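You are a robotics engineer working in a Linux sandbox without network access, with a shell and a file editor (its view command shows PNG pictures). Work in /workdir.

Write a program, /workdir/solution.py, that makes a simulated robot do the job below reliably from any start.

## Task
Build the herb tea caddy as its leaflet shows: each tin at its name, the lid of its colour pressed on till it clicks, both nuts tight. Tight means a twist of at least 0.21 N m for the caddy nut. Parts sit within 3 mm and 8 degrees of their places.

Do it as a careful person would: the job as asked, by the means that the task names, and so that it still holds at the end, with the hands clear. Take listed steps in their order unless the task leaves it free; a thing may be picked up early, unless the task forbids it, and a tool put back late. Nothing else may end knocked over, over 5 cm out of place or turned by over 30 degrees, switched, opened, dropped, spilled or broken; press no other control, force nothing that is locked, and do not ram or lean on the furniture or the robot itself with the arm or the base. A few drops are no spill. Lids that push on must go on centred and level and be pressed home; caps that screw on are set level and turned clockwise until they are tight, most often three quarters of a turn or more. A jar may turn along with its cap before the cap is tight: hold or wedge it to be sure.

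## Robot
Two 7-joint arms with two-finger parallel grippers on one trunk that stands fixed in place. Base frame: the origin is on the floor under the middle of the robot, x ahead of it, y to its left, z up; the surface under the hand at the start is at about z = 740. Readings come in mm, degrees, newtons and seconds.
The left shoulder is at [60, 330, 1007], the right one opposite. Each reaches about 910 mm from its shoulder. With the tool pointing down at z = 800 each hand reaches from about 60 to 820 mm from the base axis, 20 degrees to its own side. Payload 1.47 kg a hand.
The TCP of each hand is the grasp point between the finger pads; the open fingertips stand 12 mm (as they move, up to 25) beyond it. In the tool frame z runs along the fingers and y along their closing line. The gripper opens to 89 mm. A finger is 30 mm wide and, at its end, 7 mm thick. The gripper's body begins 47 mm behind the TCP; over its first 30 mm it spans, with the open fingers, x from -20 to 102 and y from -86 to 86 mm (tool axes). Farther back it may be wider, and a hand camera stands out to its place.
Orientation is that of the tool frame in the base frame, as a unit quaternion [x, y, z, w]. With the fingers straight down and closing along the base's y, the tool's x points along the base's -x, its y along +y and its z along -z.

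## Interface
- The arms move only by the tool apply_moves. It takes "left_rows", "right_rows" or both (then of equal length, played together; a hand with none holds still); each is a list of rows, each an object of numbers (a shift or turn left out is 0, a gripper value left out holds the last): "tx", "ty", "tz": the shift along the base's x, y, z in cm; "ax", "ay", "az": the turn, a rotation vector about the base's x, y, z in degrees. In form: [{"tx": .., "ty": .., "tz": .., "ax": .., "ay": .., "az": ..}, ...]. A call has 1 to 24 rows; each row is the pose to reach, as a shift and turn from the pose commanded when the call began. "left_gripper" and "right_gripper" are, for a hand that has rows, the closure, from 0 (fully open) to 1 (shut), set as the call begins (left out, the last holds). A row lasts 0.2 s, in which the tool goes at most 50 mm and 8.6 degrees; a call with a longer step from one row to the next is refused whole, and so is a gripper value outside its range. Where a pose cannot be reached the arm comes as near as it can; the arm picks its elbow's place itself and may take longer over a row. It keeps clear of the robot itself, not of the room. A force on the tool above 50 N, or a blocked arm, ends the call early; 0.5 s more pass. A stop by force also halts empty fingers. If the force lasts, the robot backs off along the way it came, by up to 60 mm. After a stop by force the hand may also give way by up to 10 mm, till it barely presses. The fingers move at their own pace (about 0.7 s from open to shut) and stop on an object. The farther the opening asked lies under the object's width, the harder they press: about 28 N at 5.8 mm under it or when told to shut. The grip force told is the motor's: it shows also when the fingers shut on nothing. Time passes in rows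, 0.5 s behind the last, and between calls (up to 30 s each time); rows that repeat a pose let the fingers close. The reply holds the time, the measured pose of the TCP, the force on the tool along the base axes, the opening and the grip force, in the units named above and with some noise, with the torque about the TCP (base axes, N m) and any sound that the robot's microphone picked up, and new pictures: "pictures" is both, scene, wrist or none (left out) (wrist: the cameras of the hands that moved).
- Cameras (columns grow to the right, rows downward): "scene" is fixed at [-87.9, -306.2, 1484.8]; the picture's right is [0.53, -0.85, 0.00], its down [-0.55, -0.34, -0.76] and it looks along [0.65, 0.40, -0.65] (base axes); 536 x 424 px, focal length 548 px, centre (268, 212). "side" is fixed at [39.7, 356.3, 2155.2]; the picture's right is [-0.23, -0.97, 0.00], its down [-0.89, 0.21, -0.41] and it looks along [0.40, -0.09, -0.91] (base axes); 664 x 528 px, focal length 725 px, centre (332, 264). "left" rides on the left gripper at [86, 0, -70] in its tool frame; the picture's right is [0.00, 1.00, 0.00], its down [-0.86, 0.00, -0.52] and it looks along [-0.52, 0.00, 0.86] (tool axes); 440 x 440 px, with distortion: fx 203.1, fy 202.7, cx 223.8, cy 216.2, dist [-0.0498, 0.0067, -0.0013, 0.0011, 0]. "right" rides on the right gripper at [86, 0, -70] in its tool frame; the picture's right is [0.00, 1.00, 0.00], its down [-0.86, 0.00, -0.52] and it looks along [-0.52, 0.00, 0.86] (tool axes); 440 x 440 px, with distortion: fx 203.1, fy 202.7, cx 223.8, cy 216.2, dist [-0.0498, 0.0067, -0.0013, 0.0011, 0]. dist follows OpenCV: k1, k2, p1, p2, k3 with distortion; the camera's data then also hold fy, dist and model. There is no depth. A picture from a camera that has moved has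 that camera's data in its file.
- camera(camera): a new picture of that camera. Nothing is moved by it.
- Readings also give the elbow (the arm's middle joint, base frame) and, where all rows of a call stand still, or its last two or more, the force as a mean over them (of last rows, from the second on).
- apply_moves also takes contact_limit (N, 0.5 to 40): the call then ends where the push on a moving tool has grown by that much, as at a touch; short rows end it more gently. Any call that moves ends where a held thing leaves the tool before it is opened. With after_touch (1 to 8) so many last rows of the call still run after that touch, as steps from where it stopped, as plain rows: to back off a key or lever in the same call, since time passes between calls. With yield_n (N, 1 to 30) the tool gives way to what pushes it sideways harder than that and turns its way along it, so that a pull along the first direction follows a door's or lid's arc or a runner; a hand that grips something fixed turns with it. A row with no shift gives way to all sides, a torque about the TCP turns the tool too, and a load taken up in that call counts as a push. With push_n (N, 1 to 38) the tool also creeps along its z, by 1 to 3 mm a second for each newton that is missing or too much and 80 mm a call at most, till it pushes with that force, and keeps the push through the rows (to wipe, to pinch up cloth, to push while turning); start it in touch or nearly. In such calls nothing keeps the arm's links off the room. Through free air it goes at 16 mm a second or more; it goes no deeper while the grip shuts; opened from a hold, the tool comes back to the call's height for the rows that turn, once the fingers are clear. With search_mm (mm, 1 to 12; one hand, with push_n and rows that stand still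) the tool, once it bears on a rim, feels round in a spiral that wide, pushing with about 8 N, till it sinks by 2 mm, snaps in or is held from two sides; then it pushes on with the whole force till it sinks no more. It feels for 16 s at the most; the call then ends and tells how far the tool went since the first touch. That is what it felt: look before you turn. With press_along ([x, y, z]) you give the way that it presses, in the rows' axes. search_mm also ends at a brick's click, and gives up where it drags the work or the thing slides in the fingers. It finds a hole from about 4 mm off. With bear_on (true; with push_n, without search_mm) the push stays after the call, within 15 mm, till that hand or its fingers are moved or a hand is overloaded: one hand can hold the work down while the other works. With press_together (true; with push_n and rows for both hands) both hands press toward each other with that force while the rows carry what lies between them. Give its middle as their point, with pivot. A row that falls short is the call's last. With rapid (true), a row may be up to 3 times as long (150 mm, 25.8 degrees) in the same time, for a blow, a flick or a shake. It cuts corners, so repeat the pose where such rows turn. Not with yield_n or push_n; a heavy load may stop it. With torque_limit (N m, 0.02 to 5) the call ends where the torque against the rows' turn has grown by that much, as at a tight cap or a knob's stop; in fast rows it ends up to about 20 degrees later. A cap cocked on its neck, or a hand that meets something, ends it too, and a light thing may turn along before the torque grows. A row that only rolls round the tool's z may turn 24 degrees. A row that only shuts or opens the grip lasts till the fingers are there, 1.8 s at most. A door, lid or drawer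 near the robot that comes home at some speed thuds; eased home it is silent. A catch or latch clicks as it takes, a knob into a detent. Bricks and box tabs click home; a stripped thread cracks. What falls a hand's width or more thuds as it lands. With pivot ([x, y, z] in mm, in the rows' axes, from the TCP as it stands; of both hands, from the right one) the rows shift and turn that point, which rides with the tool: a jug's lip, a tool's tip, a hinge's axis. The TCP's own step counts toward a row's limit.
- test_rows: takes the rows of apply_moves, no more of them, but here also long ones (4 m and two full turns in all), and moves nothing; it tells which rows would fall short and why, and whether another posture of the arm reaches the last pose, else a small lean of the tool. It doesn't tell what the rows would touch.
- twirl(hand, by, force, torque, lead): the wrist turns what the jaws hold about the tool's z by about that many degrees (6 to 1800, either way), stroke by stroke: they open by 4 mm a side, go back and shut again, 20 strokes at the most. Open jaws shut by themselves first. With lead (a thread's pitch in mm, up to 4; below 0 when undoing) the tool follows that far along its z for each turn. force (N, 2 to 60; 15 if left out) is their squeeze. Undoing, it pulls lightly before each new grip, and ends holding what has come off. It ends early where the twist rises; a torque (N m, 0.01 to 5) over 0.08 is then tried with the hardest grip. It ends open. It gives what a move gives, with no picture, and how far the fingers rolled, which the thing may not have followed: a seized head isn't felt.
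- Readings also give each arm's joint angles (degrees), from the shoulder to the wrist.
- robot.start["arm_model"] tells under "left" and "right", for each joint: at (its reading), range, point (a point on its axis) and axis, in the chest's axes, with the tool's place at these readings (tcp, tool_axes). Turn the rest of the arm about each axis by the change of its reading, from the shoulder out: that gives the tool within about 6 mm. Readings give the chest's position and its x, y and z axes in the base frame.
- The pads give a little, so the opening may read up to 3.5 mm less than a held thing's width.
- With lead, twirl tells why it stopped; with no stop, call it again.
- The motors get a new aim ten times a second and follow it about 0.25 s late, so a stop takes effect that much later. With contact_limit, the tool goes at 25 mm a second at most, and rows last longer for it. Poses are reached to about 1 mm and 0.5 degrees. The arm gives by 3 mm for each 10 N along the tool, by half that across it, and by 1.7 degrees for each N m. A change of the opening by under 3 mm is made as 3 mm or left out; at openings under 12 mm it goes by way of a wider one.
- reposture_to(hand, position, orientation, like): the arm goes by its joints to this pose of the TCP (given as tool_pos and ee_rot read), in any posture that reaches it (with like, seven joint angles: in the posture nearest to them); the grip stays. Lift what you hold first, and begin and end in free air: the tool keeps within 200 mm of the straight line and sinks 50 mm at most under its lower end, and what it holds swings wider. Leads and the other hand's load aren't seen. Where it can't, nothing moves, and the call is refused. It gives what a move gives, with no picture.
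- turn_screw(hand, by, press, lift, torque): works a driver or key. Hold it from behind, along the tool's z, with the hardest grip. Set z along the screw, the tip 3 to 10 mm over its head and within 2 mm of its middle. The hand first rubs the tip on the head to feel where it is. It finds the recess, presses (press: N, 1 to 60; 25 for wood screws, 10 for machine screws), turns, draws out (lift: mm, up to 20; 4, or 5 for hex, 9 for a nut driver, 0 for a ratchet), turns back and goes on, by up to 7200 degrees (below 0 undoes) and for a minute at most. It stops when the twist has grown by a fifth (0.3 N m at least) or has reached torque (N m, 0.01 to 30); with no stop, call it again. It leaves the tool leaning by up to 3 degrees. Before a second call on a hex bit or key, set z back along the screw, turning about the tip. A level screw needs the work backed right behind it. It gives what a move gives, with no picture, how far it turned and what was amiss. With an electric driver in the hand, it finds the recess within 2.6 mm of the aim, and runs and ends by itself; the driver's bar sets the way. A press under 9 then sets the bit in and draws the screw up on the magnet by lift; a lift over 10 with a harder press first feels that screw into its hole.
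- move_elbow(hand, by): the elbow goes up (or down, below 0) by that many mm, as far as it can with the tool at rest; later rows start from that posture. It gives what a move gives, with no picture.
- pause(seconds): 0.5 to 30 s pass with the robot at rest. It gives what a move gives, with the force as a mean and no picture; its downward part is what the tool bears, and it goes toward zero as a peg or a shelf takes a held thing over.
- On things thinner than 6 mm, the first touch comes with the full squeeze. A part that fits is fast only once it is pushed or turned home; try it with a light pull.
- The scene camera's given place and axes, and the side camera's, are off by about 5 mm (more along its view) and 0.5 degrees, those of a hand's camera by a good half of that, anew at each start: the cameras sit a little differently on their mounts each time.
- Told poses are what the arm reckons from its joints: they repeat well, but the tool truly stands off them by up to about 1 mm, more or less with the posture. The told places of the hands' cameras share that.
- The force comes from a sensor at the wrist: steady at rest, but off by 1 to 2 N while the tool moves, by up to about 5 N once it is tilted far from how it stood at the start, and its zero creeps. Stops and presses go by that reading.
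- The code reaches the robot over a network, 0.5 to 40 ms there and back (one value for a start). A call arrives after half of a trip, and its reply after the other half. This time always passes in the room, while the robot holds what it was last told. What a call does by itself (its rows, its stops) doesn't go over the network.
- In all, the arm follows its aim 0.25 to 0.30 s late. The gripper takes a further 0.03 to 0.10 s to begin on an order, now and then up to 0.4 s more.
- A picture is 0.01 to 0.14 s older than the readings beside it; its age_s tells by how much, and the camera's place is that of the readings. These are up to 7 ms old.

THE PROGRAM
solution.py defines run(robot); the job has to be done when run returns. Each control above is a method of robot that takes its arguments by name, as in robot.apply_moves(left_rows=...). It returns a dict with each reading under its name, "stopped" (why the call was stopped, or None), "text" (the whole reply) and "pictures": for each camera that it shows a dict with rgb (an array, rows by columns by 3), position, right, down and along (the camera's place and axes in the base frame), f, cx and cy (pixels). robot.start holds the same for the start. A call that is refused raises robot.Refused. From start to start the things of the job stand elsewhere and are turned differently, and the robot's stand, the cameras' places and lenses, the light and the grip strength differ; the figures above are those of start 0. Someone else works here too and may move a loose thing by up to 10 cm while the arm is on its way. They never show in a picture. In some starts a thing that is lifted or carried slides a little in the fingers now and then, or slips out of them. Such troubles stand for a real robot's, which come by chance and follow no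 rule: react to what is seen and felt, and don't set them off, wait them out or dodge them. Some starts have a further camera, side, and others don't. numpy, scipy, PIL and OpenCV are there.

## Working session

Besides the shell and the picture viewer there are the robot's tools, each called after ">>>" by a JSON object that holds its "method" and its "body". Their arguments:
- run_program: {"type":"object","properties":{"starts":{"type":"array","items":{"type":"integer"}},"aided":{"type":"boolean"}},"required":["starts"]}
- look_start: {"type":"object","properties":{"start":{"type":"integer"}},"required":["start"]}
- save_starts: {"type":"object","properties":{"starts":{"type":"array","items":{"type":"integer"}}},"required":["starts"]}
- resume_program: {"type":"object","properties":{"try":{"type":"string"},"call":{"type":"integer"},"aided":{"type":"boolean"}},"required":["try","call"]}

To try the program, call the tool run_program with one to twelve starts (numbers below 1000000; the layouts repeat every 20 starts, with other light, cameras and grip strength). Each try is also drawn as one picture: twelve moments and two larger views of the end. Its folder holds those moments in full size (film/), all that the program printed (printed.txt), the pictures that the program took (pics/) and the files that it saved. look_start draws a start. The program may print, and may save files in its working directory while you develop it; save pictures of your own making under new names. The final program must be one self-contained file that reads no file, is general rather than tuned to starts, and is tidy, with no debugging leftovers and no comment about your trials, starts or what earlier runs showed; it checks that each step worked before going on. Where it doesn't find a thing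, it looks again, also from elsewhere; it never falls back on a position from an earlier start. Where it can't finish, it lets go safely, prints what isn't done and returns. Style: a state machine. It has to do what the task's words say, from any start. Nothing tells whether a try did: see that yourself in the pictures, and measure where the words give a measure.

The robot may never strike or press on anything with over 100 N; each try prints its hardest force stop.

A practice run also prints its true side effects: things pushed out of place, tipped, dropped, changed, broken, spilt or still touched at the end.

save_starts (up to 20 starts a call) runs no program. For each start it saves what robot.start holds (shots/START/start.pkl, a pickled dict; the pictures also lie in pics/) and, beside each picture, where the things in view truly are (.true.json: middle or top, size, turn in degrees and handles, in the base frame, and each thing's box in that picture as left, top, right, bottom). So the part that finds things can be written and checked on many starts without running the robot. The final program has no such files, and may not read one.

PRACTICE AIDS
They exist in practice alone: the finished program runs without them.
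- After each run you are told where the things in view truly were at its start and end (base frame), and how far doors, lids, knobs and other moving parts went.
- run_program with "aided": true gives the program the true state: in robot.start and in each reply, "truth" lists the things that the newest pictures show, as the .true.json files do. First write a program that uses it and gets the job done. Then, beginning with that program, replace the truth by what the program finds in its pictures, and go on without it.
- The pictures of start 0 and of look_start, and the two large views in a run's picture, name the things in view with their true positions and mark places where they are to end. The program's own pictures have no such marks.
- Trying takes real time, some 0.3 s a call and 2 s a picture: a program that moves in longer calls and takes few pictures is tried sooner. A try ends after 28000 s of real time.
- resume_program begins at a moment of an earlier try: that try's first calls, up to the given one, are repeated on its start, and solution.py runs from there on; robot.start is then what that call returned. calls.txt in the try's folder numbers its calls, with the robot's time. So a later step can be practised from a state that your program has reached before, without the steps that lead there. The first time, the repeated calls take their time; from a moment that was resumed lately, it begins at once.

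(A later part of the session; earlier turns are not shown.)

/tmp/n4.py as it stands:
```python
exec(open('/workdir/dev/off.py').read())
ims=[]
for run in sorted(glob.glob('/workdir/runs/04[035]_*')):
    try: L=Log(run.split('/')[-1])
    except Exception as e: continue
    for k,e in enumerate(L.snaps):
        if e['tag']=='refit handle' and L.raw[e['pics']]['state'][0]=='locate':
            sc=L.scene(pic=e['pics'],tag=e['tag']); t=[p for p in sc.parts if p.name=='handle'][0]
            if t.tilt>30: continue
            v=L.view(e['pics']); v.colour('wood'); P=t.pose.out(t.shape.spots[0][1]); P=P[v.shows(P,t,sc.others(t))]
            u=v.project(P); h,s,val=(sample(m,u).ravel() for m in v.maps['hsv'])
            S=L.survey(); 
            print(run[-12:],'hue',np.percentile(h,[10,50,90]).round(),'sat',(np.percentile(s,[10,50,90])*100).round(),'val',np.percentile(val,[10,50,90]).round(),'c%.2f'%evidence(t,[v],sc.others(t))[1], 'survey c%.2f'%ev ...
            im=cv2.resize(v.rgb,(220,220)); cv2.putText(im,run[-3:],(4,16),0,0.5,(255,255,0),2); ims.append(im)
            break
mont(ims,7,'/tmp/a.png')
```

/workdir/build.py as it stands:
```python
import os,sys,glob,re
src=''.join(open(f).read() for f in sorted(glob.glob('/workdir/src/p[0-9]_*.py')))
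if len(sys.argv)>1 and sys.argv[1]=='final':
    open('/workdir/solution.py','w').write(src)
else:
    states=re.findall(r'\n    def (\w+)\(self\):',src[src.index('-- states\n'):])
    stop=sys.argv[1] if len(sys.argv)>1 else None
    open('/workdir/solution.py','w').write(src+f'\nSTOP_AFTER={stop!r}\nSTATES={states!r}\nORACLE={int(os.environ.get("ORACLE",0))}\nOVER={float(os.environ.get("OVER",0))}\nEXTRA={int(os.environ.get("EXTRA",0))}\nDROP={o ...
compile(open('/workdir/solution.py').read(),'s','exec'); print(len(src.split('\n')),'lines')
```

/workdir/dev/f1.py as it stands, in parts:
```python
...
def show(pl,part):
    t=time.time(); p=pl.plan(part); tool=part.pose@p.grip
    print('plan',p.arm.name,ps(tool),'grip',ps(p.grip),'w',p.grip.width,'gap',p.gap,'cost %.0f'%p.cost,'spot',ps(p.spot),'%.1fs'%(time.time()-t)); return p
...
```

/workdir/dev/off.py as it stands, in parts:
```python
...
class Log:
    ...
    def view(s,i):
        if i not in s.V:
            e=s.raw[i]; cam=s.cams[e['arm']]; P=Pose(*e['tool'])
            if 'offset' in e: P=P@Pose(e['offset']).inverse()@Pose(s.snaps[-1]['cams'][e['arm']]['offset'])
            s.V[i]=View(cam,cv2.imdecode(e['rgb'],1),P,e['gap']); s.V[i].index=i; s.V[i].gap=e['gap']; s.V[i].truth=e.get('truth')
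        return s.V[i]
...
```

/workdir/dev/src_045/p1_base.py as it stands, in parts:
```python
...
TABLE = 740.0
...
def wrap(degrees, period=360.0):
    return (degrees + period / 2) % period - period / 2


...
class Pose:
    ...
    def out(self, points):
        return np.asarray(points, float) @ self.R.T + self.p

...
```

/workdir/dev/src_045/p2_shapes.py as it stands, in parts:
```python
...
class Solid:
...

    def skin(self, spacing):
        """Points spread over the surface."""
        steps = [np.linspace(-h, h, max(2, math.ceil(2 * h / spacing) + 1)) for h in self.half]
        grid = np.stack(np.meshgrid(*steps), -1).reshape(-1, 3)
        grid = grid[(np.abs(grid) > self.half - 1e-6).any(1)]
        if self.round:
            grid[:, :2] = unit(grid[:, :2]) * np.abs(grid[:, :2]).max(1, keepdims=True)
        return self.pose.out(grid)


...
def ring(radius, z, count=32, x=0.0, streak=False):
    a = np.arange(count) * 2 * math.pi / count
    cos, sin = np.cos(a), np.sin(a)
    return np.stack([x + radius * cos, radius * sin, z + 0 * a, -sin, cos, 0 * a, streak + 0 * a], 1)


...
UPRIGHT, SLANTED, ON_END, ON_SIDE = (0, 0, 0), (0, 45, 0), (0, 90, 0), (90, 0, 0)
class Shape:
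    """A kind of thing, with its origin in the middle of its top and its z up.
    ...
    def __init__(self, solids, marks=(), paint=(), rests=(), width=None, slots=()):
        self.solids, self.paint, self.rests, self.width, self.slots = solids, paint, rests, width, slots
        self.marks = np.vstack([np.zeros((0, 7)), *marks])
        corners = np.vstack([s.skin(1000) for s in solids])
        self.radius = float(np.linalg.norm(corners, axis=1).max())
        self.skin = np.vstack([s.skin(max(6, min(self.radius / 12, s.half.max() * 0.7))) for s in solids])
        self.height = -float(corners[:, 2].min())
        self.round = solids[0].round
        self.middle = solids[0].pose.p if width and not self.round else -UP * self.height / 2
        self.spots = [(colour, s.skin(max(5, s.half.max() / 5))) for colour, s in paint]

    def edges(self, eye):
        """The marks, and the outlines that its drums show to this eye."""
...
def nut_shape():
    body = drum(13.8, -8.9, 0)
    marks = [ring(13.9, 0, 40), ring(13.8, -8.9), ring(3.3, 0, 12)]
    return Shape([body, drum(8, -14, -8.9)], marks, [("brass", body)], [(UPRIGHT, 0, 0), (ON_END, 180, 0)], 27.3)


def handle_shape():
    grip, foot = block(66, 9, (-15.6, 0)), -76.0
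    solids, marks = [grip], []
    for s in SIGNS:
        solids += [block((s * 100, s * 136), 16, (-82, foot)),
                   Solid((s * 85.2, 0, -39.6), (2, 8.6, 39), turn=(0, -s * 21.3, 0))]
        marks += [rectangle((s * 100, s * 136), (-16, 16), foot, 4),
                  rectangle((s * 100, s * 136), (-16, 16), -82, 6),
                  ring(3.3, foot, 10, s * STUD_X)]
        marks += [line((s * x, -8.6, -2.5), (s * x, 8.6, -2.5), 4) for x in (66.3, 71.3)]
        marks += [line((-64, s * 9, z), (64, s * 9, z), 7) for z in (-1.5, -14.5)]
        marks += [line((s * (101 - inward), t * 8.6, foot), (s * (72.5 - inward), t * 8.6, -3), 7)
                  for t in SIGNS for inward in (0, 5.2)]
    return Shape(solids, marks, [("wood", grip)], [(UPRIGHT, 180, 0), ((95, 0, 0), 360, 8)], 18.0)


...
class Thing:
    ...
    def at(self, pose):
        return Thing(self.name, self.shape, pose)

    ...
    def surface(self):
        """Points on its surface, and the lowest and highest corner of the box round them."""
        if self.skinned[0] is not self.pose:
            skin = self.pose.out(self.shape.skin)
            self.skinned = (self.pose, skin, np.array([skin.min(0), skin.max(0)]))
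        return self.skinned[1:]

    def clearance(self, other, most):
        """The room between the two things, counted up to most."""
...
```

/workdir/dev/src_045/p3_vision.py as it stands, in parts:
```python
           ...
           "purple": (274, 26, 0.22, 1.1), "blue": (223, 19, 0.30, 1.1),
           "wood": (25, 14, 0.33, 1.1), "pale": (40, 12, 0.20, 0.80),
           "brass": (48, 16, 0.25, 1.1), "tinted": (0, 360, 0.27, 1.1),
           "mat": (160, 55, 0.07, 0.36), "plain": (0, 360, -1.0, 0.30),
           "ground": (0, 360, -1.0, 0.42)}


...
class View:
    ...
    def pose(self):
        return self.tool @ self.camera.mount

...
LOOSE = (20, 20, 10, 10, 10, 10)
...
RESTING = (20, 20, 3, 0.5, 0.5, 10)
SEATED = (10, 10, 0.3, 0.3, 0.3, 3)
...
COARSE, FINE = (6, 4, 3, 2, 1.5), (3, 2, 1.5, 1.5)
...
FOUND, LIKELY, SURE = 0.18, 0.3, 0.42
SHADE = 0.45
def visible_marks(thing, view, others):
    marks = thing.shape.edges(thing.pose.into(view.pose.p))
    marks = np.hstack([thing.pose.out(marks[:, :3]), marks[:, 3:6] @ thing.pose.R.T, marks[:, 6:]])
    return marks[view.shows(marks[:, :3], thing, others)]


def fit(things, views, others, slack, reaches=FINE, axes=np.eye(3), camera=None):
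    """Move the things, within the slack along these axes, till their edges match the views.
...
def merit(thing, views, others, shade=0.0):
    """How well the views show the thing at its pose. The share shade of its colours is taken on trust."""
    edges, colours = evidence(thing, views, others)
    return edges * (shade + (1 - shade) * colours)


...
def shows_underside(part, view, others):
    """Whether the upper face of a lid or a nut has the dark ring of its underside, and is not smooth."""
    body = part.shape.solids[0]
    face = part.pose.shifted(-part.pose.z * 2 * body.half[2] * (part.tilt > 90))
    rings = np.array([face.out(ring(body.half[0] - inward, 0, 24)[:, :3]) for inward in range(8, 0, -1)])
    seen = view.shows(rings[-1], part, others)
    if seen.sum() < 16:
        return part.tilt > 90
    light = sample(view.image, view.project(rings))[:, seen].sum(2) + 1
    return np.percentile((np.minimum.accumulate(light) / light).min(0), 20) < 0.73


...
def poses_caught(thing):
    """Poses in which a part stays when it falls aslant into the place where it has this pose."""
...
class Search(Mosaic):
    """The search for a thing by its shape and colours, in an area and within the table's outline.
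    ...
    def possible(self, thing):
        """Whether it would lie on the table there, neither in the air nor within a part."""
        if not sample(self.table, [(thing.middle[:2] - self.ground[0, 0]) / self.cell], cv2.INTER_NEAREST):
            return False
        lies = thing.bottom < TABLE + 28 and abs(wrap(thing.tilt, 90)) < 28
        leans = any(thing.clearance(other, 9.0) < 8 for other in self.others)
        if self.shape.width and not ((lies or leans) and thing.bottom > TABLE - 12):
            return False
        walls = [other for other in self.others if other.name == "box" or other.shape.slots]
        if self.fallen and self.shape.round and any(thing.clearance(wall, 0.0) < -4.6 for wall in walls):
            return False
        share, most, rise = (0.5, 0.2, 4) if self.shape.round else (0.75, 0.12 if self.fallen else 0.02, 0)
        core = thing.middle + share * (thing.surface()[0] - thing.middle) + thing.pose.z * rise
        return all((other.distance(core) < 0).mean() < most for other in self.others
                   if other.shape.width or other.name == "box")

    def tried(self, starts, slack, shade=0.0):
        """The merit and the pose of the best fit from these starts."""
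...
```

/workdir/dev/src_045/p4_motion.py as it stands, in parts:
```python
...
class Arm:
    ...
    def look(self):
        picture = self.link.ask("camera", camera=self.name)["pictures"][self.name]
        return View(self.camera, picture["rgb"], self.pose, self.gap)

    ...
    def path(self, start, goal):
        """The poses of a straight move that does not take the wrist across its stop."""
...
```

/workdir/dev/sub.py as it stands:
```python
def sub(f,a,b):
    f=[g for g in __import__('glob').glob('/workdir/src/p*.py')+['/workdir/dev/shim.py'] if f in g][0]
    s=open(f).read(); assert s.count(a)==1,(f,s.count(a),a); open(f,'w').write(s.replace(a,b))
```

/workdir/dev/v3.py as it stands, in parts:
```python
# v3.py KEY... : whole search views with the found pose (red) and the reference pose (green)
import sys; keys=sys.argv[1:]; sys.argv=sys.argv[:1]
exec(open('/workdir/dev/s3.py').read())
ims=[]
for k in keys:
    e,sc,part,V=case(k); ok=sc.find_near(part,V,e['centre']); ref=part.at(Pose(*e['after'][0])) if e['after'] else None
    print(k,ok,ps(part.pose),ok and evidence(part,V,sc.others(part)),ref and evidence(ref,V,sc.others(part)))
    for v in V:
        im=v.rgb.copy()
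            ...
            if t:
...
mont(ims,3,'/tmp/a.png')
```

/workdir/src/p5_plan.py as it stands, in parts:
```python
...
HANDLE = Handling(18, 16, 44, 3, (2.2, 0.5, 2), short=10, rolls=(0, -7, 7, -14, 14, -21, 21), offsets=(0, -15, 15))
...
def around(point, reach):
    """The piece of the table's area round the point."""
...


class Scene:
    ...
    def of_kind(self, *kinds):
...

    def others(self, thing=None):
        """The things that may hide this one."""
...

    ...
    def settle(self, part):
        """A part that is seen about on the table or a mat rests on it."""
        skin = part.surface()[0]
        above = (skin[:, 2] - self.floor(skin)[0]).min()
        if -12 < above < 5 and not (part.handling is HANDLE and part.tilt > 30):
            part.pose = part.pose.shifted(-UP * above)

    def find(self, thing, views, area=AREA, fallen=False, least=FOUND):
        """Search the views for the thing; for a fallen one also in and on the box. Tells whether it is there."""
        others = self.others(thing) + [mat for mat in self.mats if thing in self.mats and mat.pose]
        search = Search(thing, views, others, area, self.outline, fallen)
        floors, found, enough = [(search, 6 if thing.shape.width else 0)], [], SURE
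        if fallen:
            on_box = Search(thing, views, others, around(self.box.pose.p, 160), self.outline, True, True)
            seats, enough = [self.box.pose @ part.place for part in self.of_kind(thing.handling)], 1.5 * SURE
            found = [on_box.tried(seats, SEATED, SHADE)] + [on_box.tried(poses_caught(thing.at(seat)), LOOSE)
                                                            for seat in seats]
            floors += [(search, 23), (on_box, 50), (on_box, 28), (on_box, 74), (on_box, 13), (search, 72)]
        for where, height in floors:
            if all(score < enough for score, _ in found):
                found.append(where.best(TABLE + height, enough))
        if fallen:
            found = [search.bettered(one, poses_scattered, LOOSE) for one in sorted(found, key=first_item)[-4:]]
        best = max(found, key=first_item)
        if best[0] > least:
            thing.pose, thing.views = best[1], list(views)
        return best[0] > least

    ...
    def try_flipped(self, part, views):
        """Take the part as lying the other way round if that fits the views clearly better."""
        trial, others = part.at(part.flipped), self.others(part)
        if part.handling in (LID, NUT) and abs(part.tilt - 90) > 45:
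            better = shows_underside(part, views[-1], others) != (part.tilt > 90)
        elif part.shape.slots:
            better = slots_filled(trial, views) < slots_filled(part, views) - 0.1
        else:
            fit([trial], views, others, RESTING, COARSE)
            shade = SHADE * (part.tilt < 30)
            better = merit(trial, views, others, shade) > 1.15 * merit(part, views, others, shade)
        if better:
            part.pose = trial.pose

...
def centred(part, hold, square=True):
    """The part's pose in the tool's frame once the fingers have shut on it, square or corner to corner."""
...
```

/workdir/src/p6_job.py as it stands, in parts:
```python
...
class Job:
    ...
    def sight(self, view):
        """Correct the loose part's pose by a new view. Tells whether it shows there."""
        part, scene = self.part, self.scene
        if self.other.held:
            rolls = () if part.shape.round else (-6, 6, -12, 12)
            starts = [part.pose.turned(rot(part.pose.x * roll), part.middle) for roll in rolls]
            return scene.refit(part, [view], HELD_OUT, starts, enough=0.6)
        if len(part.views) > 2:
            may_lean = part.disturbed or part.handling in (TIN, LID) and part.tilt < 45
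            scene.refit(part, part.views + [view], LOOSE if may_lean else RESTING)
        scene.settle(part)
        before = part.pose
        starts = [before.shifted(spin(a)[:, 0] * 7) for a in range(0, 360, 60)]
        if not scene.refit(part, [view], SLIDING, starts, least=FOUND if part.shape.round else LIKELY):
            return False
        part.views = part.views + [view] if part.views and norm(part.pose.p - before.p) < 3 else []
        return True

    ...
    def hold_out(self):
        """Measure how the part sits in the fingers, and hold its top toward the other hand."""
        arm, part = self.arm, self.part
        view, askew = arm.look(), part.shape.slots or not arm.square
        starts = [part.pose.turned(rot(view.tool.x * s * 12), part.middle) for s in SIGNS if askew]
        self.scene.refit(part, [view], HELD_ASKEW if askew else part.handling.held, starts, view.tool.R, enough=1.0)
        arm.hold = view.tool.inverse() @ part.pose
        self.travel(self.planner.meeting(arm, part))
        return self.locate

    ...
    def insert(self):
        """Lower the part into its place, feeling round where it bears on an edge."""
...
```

View /tmp/a.png

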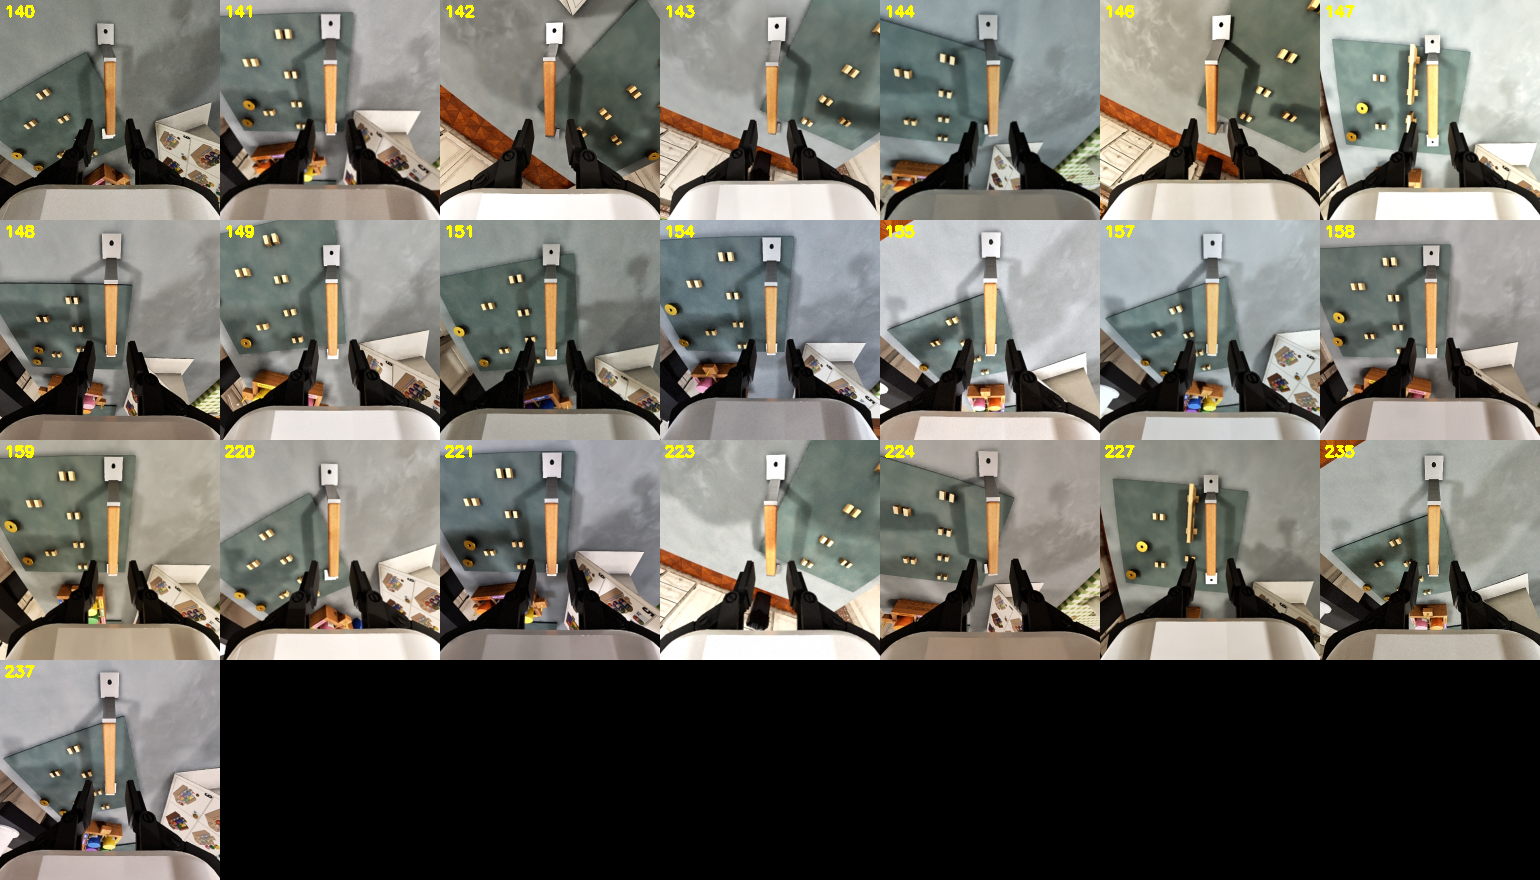

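```bash
cd /workdir && cat > /tmp/e.py <<'EOF'
import sys
sys.path.insert(0,'dev')
from sub import sub
sub('p2','''    def skin(self, spacing):
        """Points spread over the surface."""
        steps = [np.linspace(-h, h, max(2, math.ceil(2 * h / spacing) + 1)) for h in self.half]
        grid = np.stack(np.meshgrid(*steps), -1).reshape(-1, 3)
        grid = grid[(np.abs(grid) > self.half - 1e-6).any(1)]
''','''    def skin(self, spacing, edges=True):
        """Points spread over the surface, with or without its edges."""
        steps = [np.linspace(-h, h, max(2 if edges else 3, math.ceil(2 * h / spacing) + 1)) for h in self.half]
        grid = np.stack(np.meshgrid(*steps), -1).reshape(-1, 3)
        faces = (np.abs(grid) > self.half - 1e-6).sum(1)
        grid = grid[faces > 0 if edges else faces == 1]
''')
sub('p2','''        self.spots = [(colour, s.skin(max(5, s.half.max() / 5))) for colour, s in paint]
''','''        self.spots = [(colour, s.skin(max(5, s.half.max() / 5), s.round or not width)) for colour, s in paint]
''')
sub('p2','''    return Shape(solids, marks, [("wood", grip)], [(UPRIGHT, 180, 0), ((95, 0, 0), 360, 8)], 18.0)
''','''    rests = [(UPRIGHT, 180, 0), ((95, 0, 0), 360, 8), ((180, 0, 0), 180, 0)]
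    shape = Shape(solids, marks, [("beech", grip)], rests, 18.0)
    shape.spots += [("plain", steel.skin(10, edges=False)) for steel in solids[1:]]
    return shape
''')
sub('p2','''    marks = [ring(13.9, 0, 40), ring(13.8, -8.9), ring(3.3, 0, 12)]
''','''    marks = [ring(13.9, 0, 40), ring(13.8, -8.9), ring(3.3, 0, 12), ring(3.3, -14, 12), ring(8, -14, 16)]
''')
sub('p3','''           "wood": (25, 14, 0.33, 1.1), "pale": (40, 12, 0.20, 0.80),
           "brass": (48, 16, 0.25, 1.1), "tinted": (0, 360, 0.27, 1.1),
           "mat": (160, 55, 0.07, 0.36), "plain": (0, 360, -1.0, 0.30),
           "ground": (0, 360, -1.0, 0.42)}
''','''           "wood": (25, 14, 0.33, 1.1), "pale": (40, 12, 0.20, 0.80),
           "beech": (34, 17, 0.24, 0.80), "brass": (48, 16, 0.25, 1.1),
           "tinted": (0, 360, 0.27, 1.1), "plain": (0, 360, -1.0, 0.30),
           "mat": (160, 55, 0.07, 0.36), "ground": (0, 360, -1.0, 0.42)}
''')
sub('p3','''    rings = np.array([face.out(ring(body.half[0] - inward, 0, 24)[:, :3]) for inward in range(8, 0, -1)])
''','''    rings = np.array([face.out(ring(body.half[0] - inward, 0, 24)[:, :3]) for inward in range(7, 1, -1)])
''')
sub('p3','''    return np.percentile((np.minimum.accumulate(light) / light).min(0), 20) < 0.73
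''','''    return np.median(light.min(0) / light.max(0)) < 0.85
''')
sub('p3','''        lies = thing.bottom < TABLE + 28 and abs(wrap(thing.tilt, 90)) < 28
        leans = any(thing.clearance(other, 9.0) < 8 for other in self.others)
''','''        low = thing.bottom < TABLE + 28
        lies = low and abs(wrap(thing.tilt, 90)) < 28
        may_lean = low or self.shape.radius > 25 or abs(wrap(thing.tilt, 180)) < 28
        leans = may_lean and any(thing.clearance(other, 9.0) < 8 for other in self.others)
''')
sub('p5','''        if -12 < above < 5 and not (part.handling is HANDLE and part.tilt > 30):
''','''        if -12 < above < 5 and not (part.handling is HANDLE and 30 < part.tilt < 150):
''')
sub('p5','''        floors, found, enough = [(search, 6 if thing.shape.width else 0)], [], SURE
        if fallen:
            on_box = Search(thing, views, others, around(self.box.pose.p, 160), self.outline, True, True)
            seats, enough = [self.box.pose @ part.place for part in self.of_kind(thing.handling)], 1.5 * SURE
            found = [on_box.tried(seats, SEATED, SHADE)] + [on_box.tried(poses_caught(thing.at(seat)), LOOSE)
                                                            for seat in seats]
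            floors += [(search, 23), (on_box, 50), (on_box, 28), (on_box, 74), (on_box, 13), (search, 72)]
        for where, height in floors:
''','''        floors, found, enough = [(search, 6 if thing.shape.width else 0)], [], SURE
        if fallen:
            floors, enough = floors + [(search, 23), (search, 72)], 1.5 * SURE
            box_area = np.clip(around(self.box.pose.p, 160), *area)
            if np.ptp(box_area, axis=0).min() > 30:
                on_box = Search(thing, views, others, box_area, self.outline, True, True)
                seats = [self.box.pose @ part.place for part in self.of_kind(thing.handling)]
                found = [on_box.tried(seats, SEATED, SHADE)]
                found += [on_box.tried(poses_caught(thing.at(seat)), LOOSE) for seat in seats]
                floors[2:2] = [(on_box, height) for height in (50, 28, 74, 13)]
        for where, height in floors:
''')
sub('p5','''        trial, others = part.at(part.flipped), self.others(part)
        if part.handling''','''        own, trial, others = part.at(part.pose), part.at(part.flipped), self.others(part)
        if part.handling''')
sub('p5','''            fit([trial], views, others, RESTING, COARSE)
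            shade = SHADE * (part.tilt < 30)
            better = merit(trial, views, others, shade) > 1.15 * merit(part, views, others, shade)
''','''            for one in (own, trial):
                fit([one], views, others, RESTING, COARSE)
            shade = SHADE * (part.tilt < 30)
            better = merit(trial, views, others, shade) > 1.15 * merit(own, views, others, shade)
''')
sub('p6','''        """Correct the loose part's pose by a new view. Tells whether it shows there."""
        part, scene = self.part, self.scene
''','''        """Correct the loose part's pose by a new view. Tells whether it is there, as far as that view can show."""
        part, scene = self.part, self.scene
        if len(visible_marks(part, view, scene.others(part))) < 10:
            return True
''')
sub('p6','''        view, askew = arm.look(), part.shape.slots or not arm.square
''','''        view, askew = arm.look(), part.shape.slots or not arm.square
        part.pose = view.tool @ centred(part, arm.hold, arm.square)
''')
EOF
python /tmp/e.py && python build.py && export OMP_NUM_THREADS=1 OPENBLAS_NUM_THREADS=1 && python /tmp/n4.py | cut -c1-12,75-
```

```text
2299 lines
040_start1408 survey c0.92
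040_start1416 survey c0.95
040_start1420 survey c0.93
040_start1435 survey c0.98
040_start1447 survey c0.98
040_start1467 survey c0.83
040_start1477 survey c0.96
043_start1487 survey c0.97
043_start1490 survey c0.92
043_start1510 survey c0.92
043_start1547 survey c0.97
043_start1557 survey c0.97
043_start1575 survey c0.97
043_start1580 survey c0.94
043_start1597 survey c0.89
045_start2209 survey c0.93
045_start2218 survey c0.95
045_start2236 survey c0.95
045_start2247 survey c0.94
045_start2270 survey c0.89
045_start2357 survey c0.96
045_start2377 survey c0.98
```

```bash
cd /workdir && export OMP_NUM_THREADS=1 OPENBLAS_NUM_THREADS=1 && (python dev/s3.py 0 '.' > /tmp/s0.txt 2>&1 & python dev/s3.py 1 '.' > /tmp/s1.txt 2>&1; wait); cat /tmp/s0.txt /tmp/s1.txt | grep -c " ok "; cat /tmp/s0.txt /tmp/s1.txt | grep -v " ok " | sort -n
```

```text
Still running in the background as job /tmp/bash_jobs.1000/3545fabffe67 (pid 24772).
```

```bash
cat /tmp/bash_jobs.1000/3545fabffe67/rc 2>/dev/null; pgrep -af s3.py; wc -l /tmp/s0.txt /tmp/s1.txt; cat /tmp/s0.txt /tmp/s1.txt | grep -v " ok " | sort -n
```

```text
0
   68 /tmp/s0.txt
   68 /tmp/s1.txt
  136 total
200:144  yellow lid           [ -63. -155.  -43.] t180 ref 0.79 | BAD  d1 t5 e0.88 c0.92 14s
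201:28   pink tin             [-149.  252.  -26.] t88  ref 0.64 | BAD  d27 t104 e0.59 c0.78 36s
201:86   purple tin           [-101.  204.  -27.] t90  ref 0.39 | BAD  d17 t133 e0.58 c0.92 87s
203:149  purple lid           [  4. 150. -43.] t180 ref 0.69 | BAD  d3 t3 e0.82 c0.90 17s
204:141  orange lid           [152. 203. -11.] t130 ref 0.66 | BAD  d235 t39 e0.89 c0.85 12s
215:110  purple tin           [ -90. -277.  -27.] t90  ref 0.50 | BAD  d34 t106 e0.58 c0.91 29s
215:203  purple lid           [-106.  -93.  -27.] t127 ref 0.73 | BAD  d1 t56 e0.80 c0.94 16s
216:106  purple tin           [-173. -132.  -18.] t90  ref 0.43 | BAD  d2 t112 e0.56 c0.84 42s
217:114  blue tin             [-97. -11.  23.] t90  ref 0.55 | BAD  d7 t91 e0.66 c0.54 39s
217:154  purple lid           [32.  5. 33.] t118 ref 0.48 | BAD  d1 t62 e0.82 c0.60 37s
217:177  handle               [ -47. -163.  -35.] t81  ref 0.50 | BAD  d8 t98 e0.58 c0.87 90s
220:20   first cross divider  [ 55. 183. -29.] t90  ref 0.32 | BAD  d352 t10 e0.72 c0.77 22s
221:157  blue lid             [ 29. 109. -43.] t180 ref 0.81 | BAD  d2 t5 e0.86 c0.94 10s
223:137  blue lid             [-142. -247.  -26.] t91  ref 0.60 | NONE  30s
223:165  handle               [ -98. -360.   -9.] t0   ref 0.70 | BAD  d372 t175 e0.38 c0.84 50s
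223:177  first nut            [135. -25. -42.] t177 ref 0.67 | BAD  d5 t2 e0.88 c0.82 5s
223:26   first cross divider  [16. -6.  5.] t87  ref 0.49 | BAD  d186 t19 e0.50 c0.62 24s
224:127  blue lid             [-114. -202.  -43.] t180 ref 0.75 | BAD  d3 t3 e0.86 c0.91 12s
224:175  first nut            [-66.  62.   7.] t47  ref 0.55 | BAD  d61 t13 e0.52 c0.93 26s
235:151  first nut            [-62.  65.  13.] t95  ref 0.64 | BAD  d271 t91 e0.77 c0.74 34s
237:164  first nut            [-34.  33.  15.] t114 ref 0.55 | BAD  d119 t3 e0.89 c0.44 29s
```

```bash
cd /workdir && export OMP_NUM_THREADS=1 OPENBLAS_NUM_THREADS=1 && python dev/v3.py 220:20 223:26 204:141 235:151
```

```text
220:20 True [465.2 91.9 835.6|47/10] (np.float64(0.7205884705708631), np.float32(0.7697995)) (np.float64(0.858143757744797), np.float32(0.37296))
223:26 True [592.1 430.1 793.7|82/19] (np.float64(0.5019218533369755), np.float32(0.62299705)) (np.float64(0.8065628385562361), np.float32(0.6015144))
204:141 True [477.2 236.4 815.6|164/39] (np.float64(0.8864206553420436), np.float32(0.8513577)) (np.float64(0.6904957431502162), np.float32(0.95342463))
235:151 True [665.4 254.0 752.4|-115/91] (np.float64(0.7726753009503949), np.float32(0.73952794)) (np.float64(0.6411684713868595), np.float32(0.99453634))
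```

View /tmp/a.png

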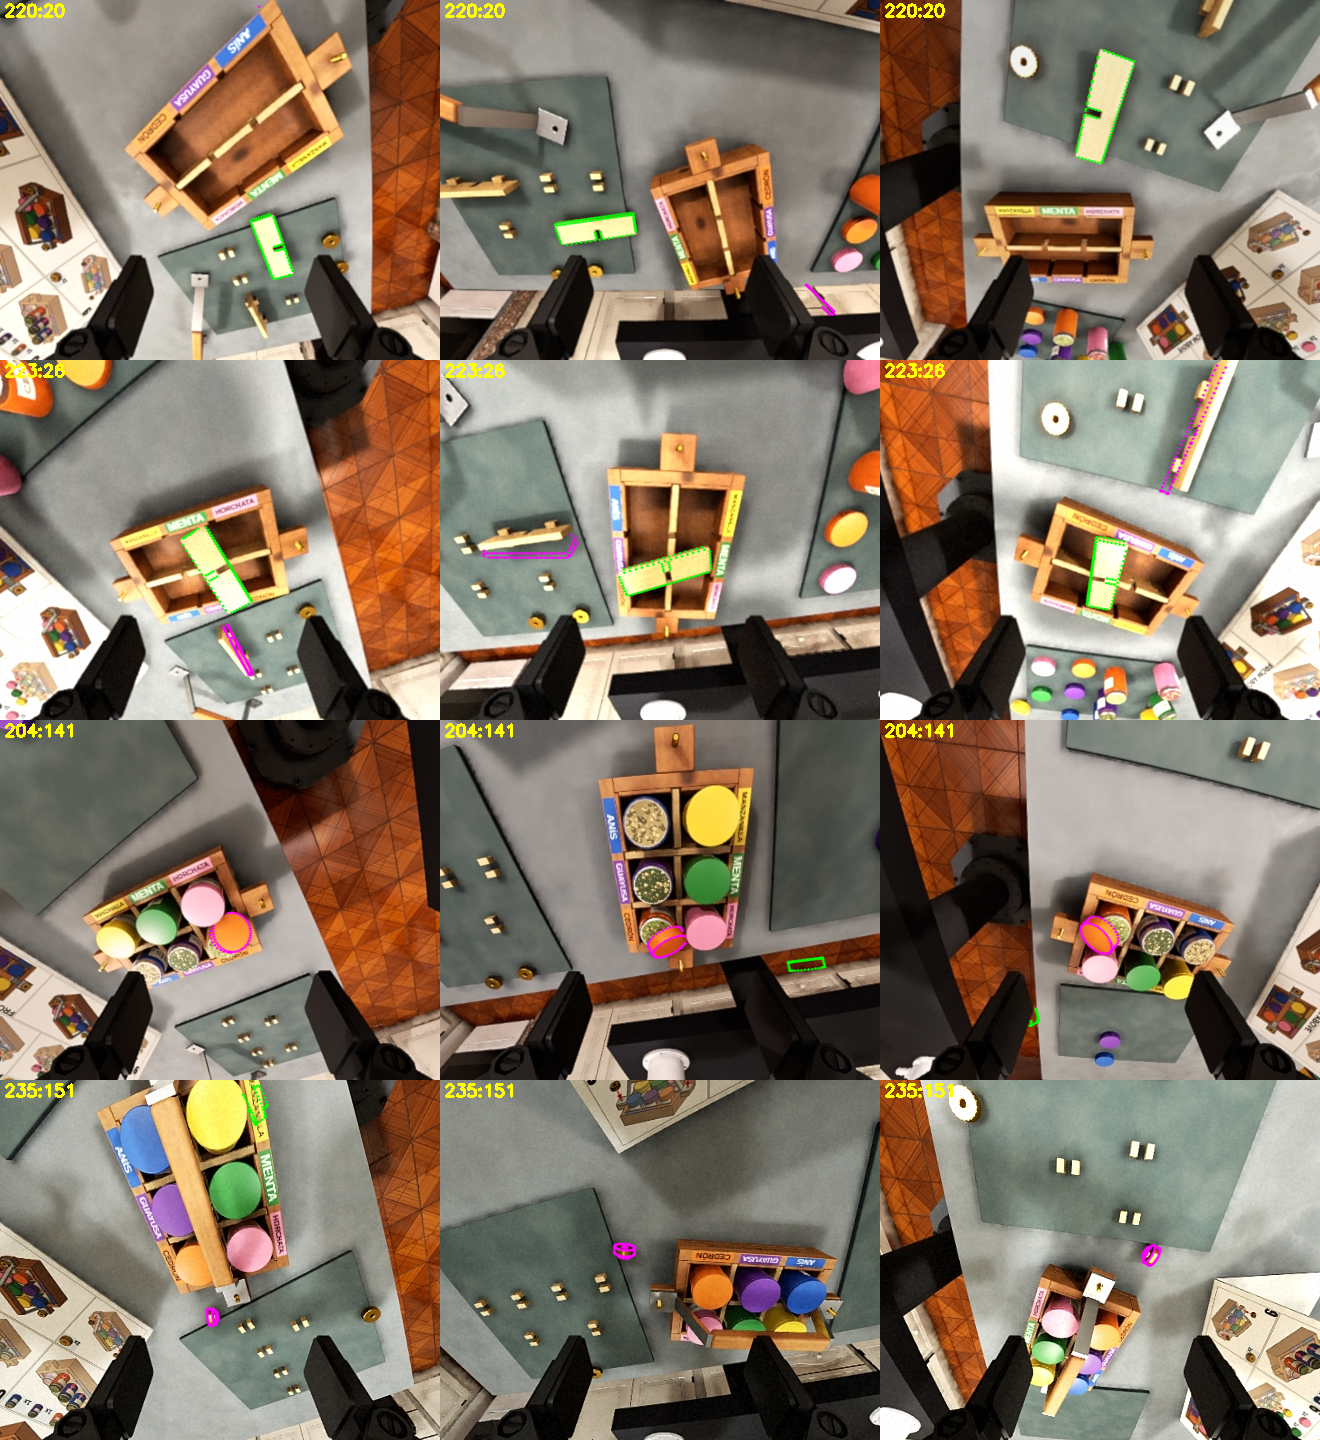

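```bash
cd /workdir; wc -l src/*.py; grep -n '"pale"' src/*.py | head -20; sed -n 1,140p src/p1_base.py
```

```text
   122 src/p1_base.py
   305 src/p2_shapes.py
   441 src/p3_vision.py
   205 src/p4_motion.py
   567 src/p5_plan.py
   658 src/p6_job.py
  2298 total
src/p2_shapes.py:137:    paint = [("pale", block(half, 4, (-2, 0))), ("pale", body)]
src/p3_vision.py:9:           "wood": (25, 14, 0.33, 1.1), "pale": (40, 12, 0.20, 0.80),
src/p3_vision.py:270:    return np.mean([sample(view.colour("pale"), view.project(points)) for view in views])
import collections
import contextlib
import functools
import itertools
import math
import operator
from dataclasses import dataclass

import cv2
import numpy as np
from scipy.spatial.transform import Rotation

UP = np.array([0.0, 0.0, 1.0])
LEVEL = np.array([1.0, 1.0, 0.0])
FULL_GAP = 88.8
TABLE = 740.0
first_item = operator.itemgetter(0)


def unit(v):
    v = np.asarray(v, float)
    return v / np.maximum(np.linalg.norm(v, axis=-1, keepdims=True), 1e-9)


def norm(v):
    return float(np.linalg.norm(v))


def rot(vector):
    """Rotation matrix of a rotation vector in degrees."""
    return cv2.Rodrigues(np.radians(np.asarray(vector, float)))[0]


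def rotvec(matrix):
    return Rotation.from_matrix(matrix).as_rotvec(degrees=True)


def spin(degrees):
    return rot(UP * degrees)


def angle(a, b):
    return math.degrees(math.atan2(norm(cross(a, b)), np.dot(a, b)))


def wrap(degrees, period=360.0):
    return (degrees + period / 2) % period - period / 2


def heading(v):
    return math.degrees(math.atan2(v[1], v[0]))


def cross(a, b):
    return np.array([a[1] * b[2] - a[2] * b[1], a[2] * b[0] - a[0] * b[2], a[0] * b[1] - a[1] * b[0]])


def swing(a, b):
    """The shortest rotation that takes direction a to direction b."""
    axis = cross(a, b)
    if norm(axis) < 1e-7:
        axis = cross(a, [1.0, 0.3, 0.1])
    return rot(axis / norm(axis) * angle(a, b))


class Pose:
    """A rigid frame: place p and axes R (as columns)."""

    def __init__(self, p=(0, 0, 0), R=None):
        self.p = np.array(p, float)
        self.R = np.eye(3) if R is None else np.array(R, float)

    def __matmul__(self, other):
        return Pose(self.p + self.R @ other.p, self.R @ other.R)

    def inverse(self):
        return Pose(-self.p @ self.R, self.R.T)

    def out(self, points):
        return np.asarray(points, float) @ self.R.T + self.p

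    def into(self, points):
        return (np.asarray(points, float) - self.p) @ self.R

    def shifted(self, shift):
        return Pose(self.p + shift, self.R)

    def at_height(self, z):
        return Pose(self.p * LEVEL + UP * z, self.R)

    def turned(self, matrix, about=None):
        about = self.p if about is None else about
        return Pose(about + matrix @ (self.p - about), matrix @ self.R)

    def toward(self, other, share):
        return self.turned(rot(rotvec(other.R @ self.R.T) * share)).shifted((other.p - self.p) * share)

    def apart(self, other):
        """The distance to the other pose, with each degree of turn counted as a millimetre."""
        return norm(self.p - other.p) + norm(rotvec(self.R @ other.R.T))

    @property
    def x(self):
        return self.R[:, 0]

    @property
    def y(self):
        return self.R[:, 1]

    @property
    def z(self):
        return self.R[:, 2]


def downward(yaw):
    """Tool axes with the fingers down and the camera looking toward the heading yaw."""
    return spin(yaw) @ np.diag([-1.0, 1.0, -1.0])


def tip_length(gap):
    """How far the fingertips stand beyond the TCP at this opening."""
    return math.sqrt(55.0 ** 2 - (35.5 - (FULL_GAP - gap) / 2) ** 2) - 30.0
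```

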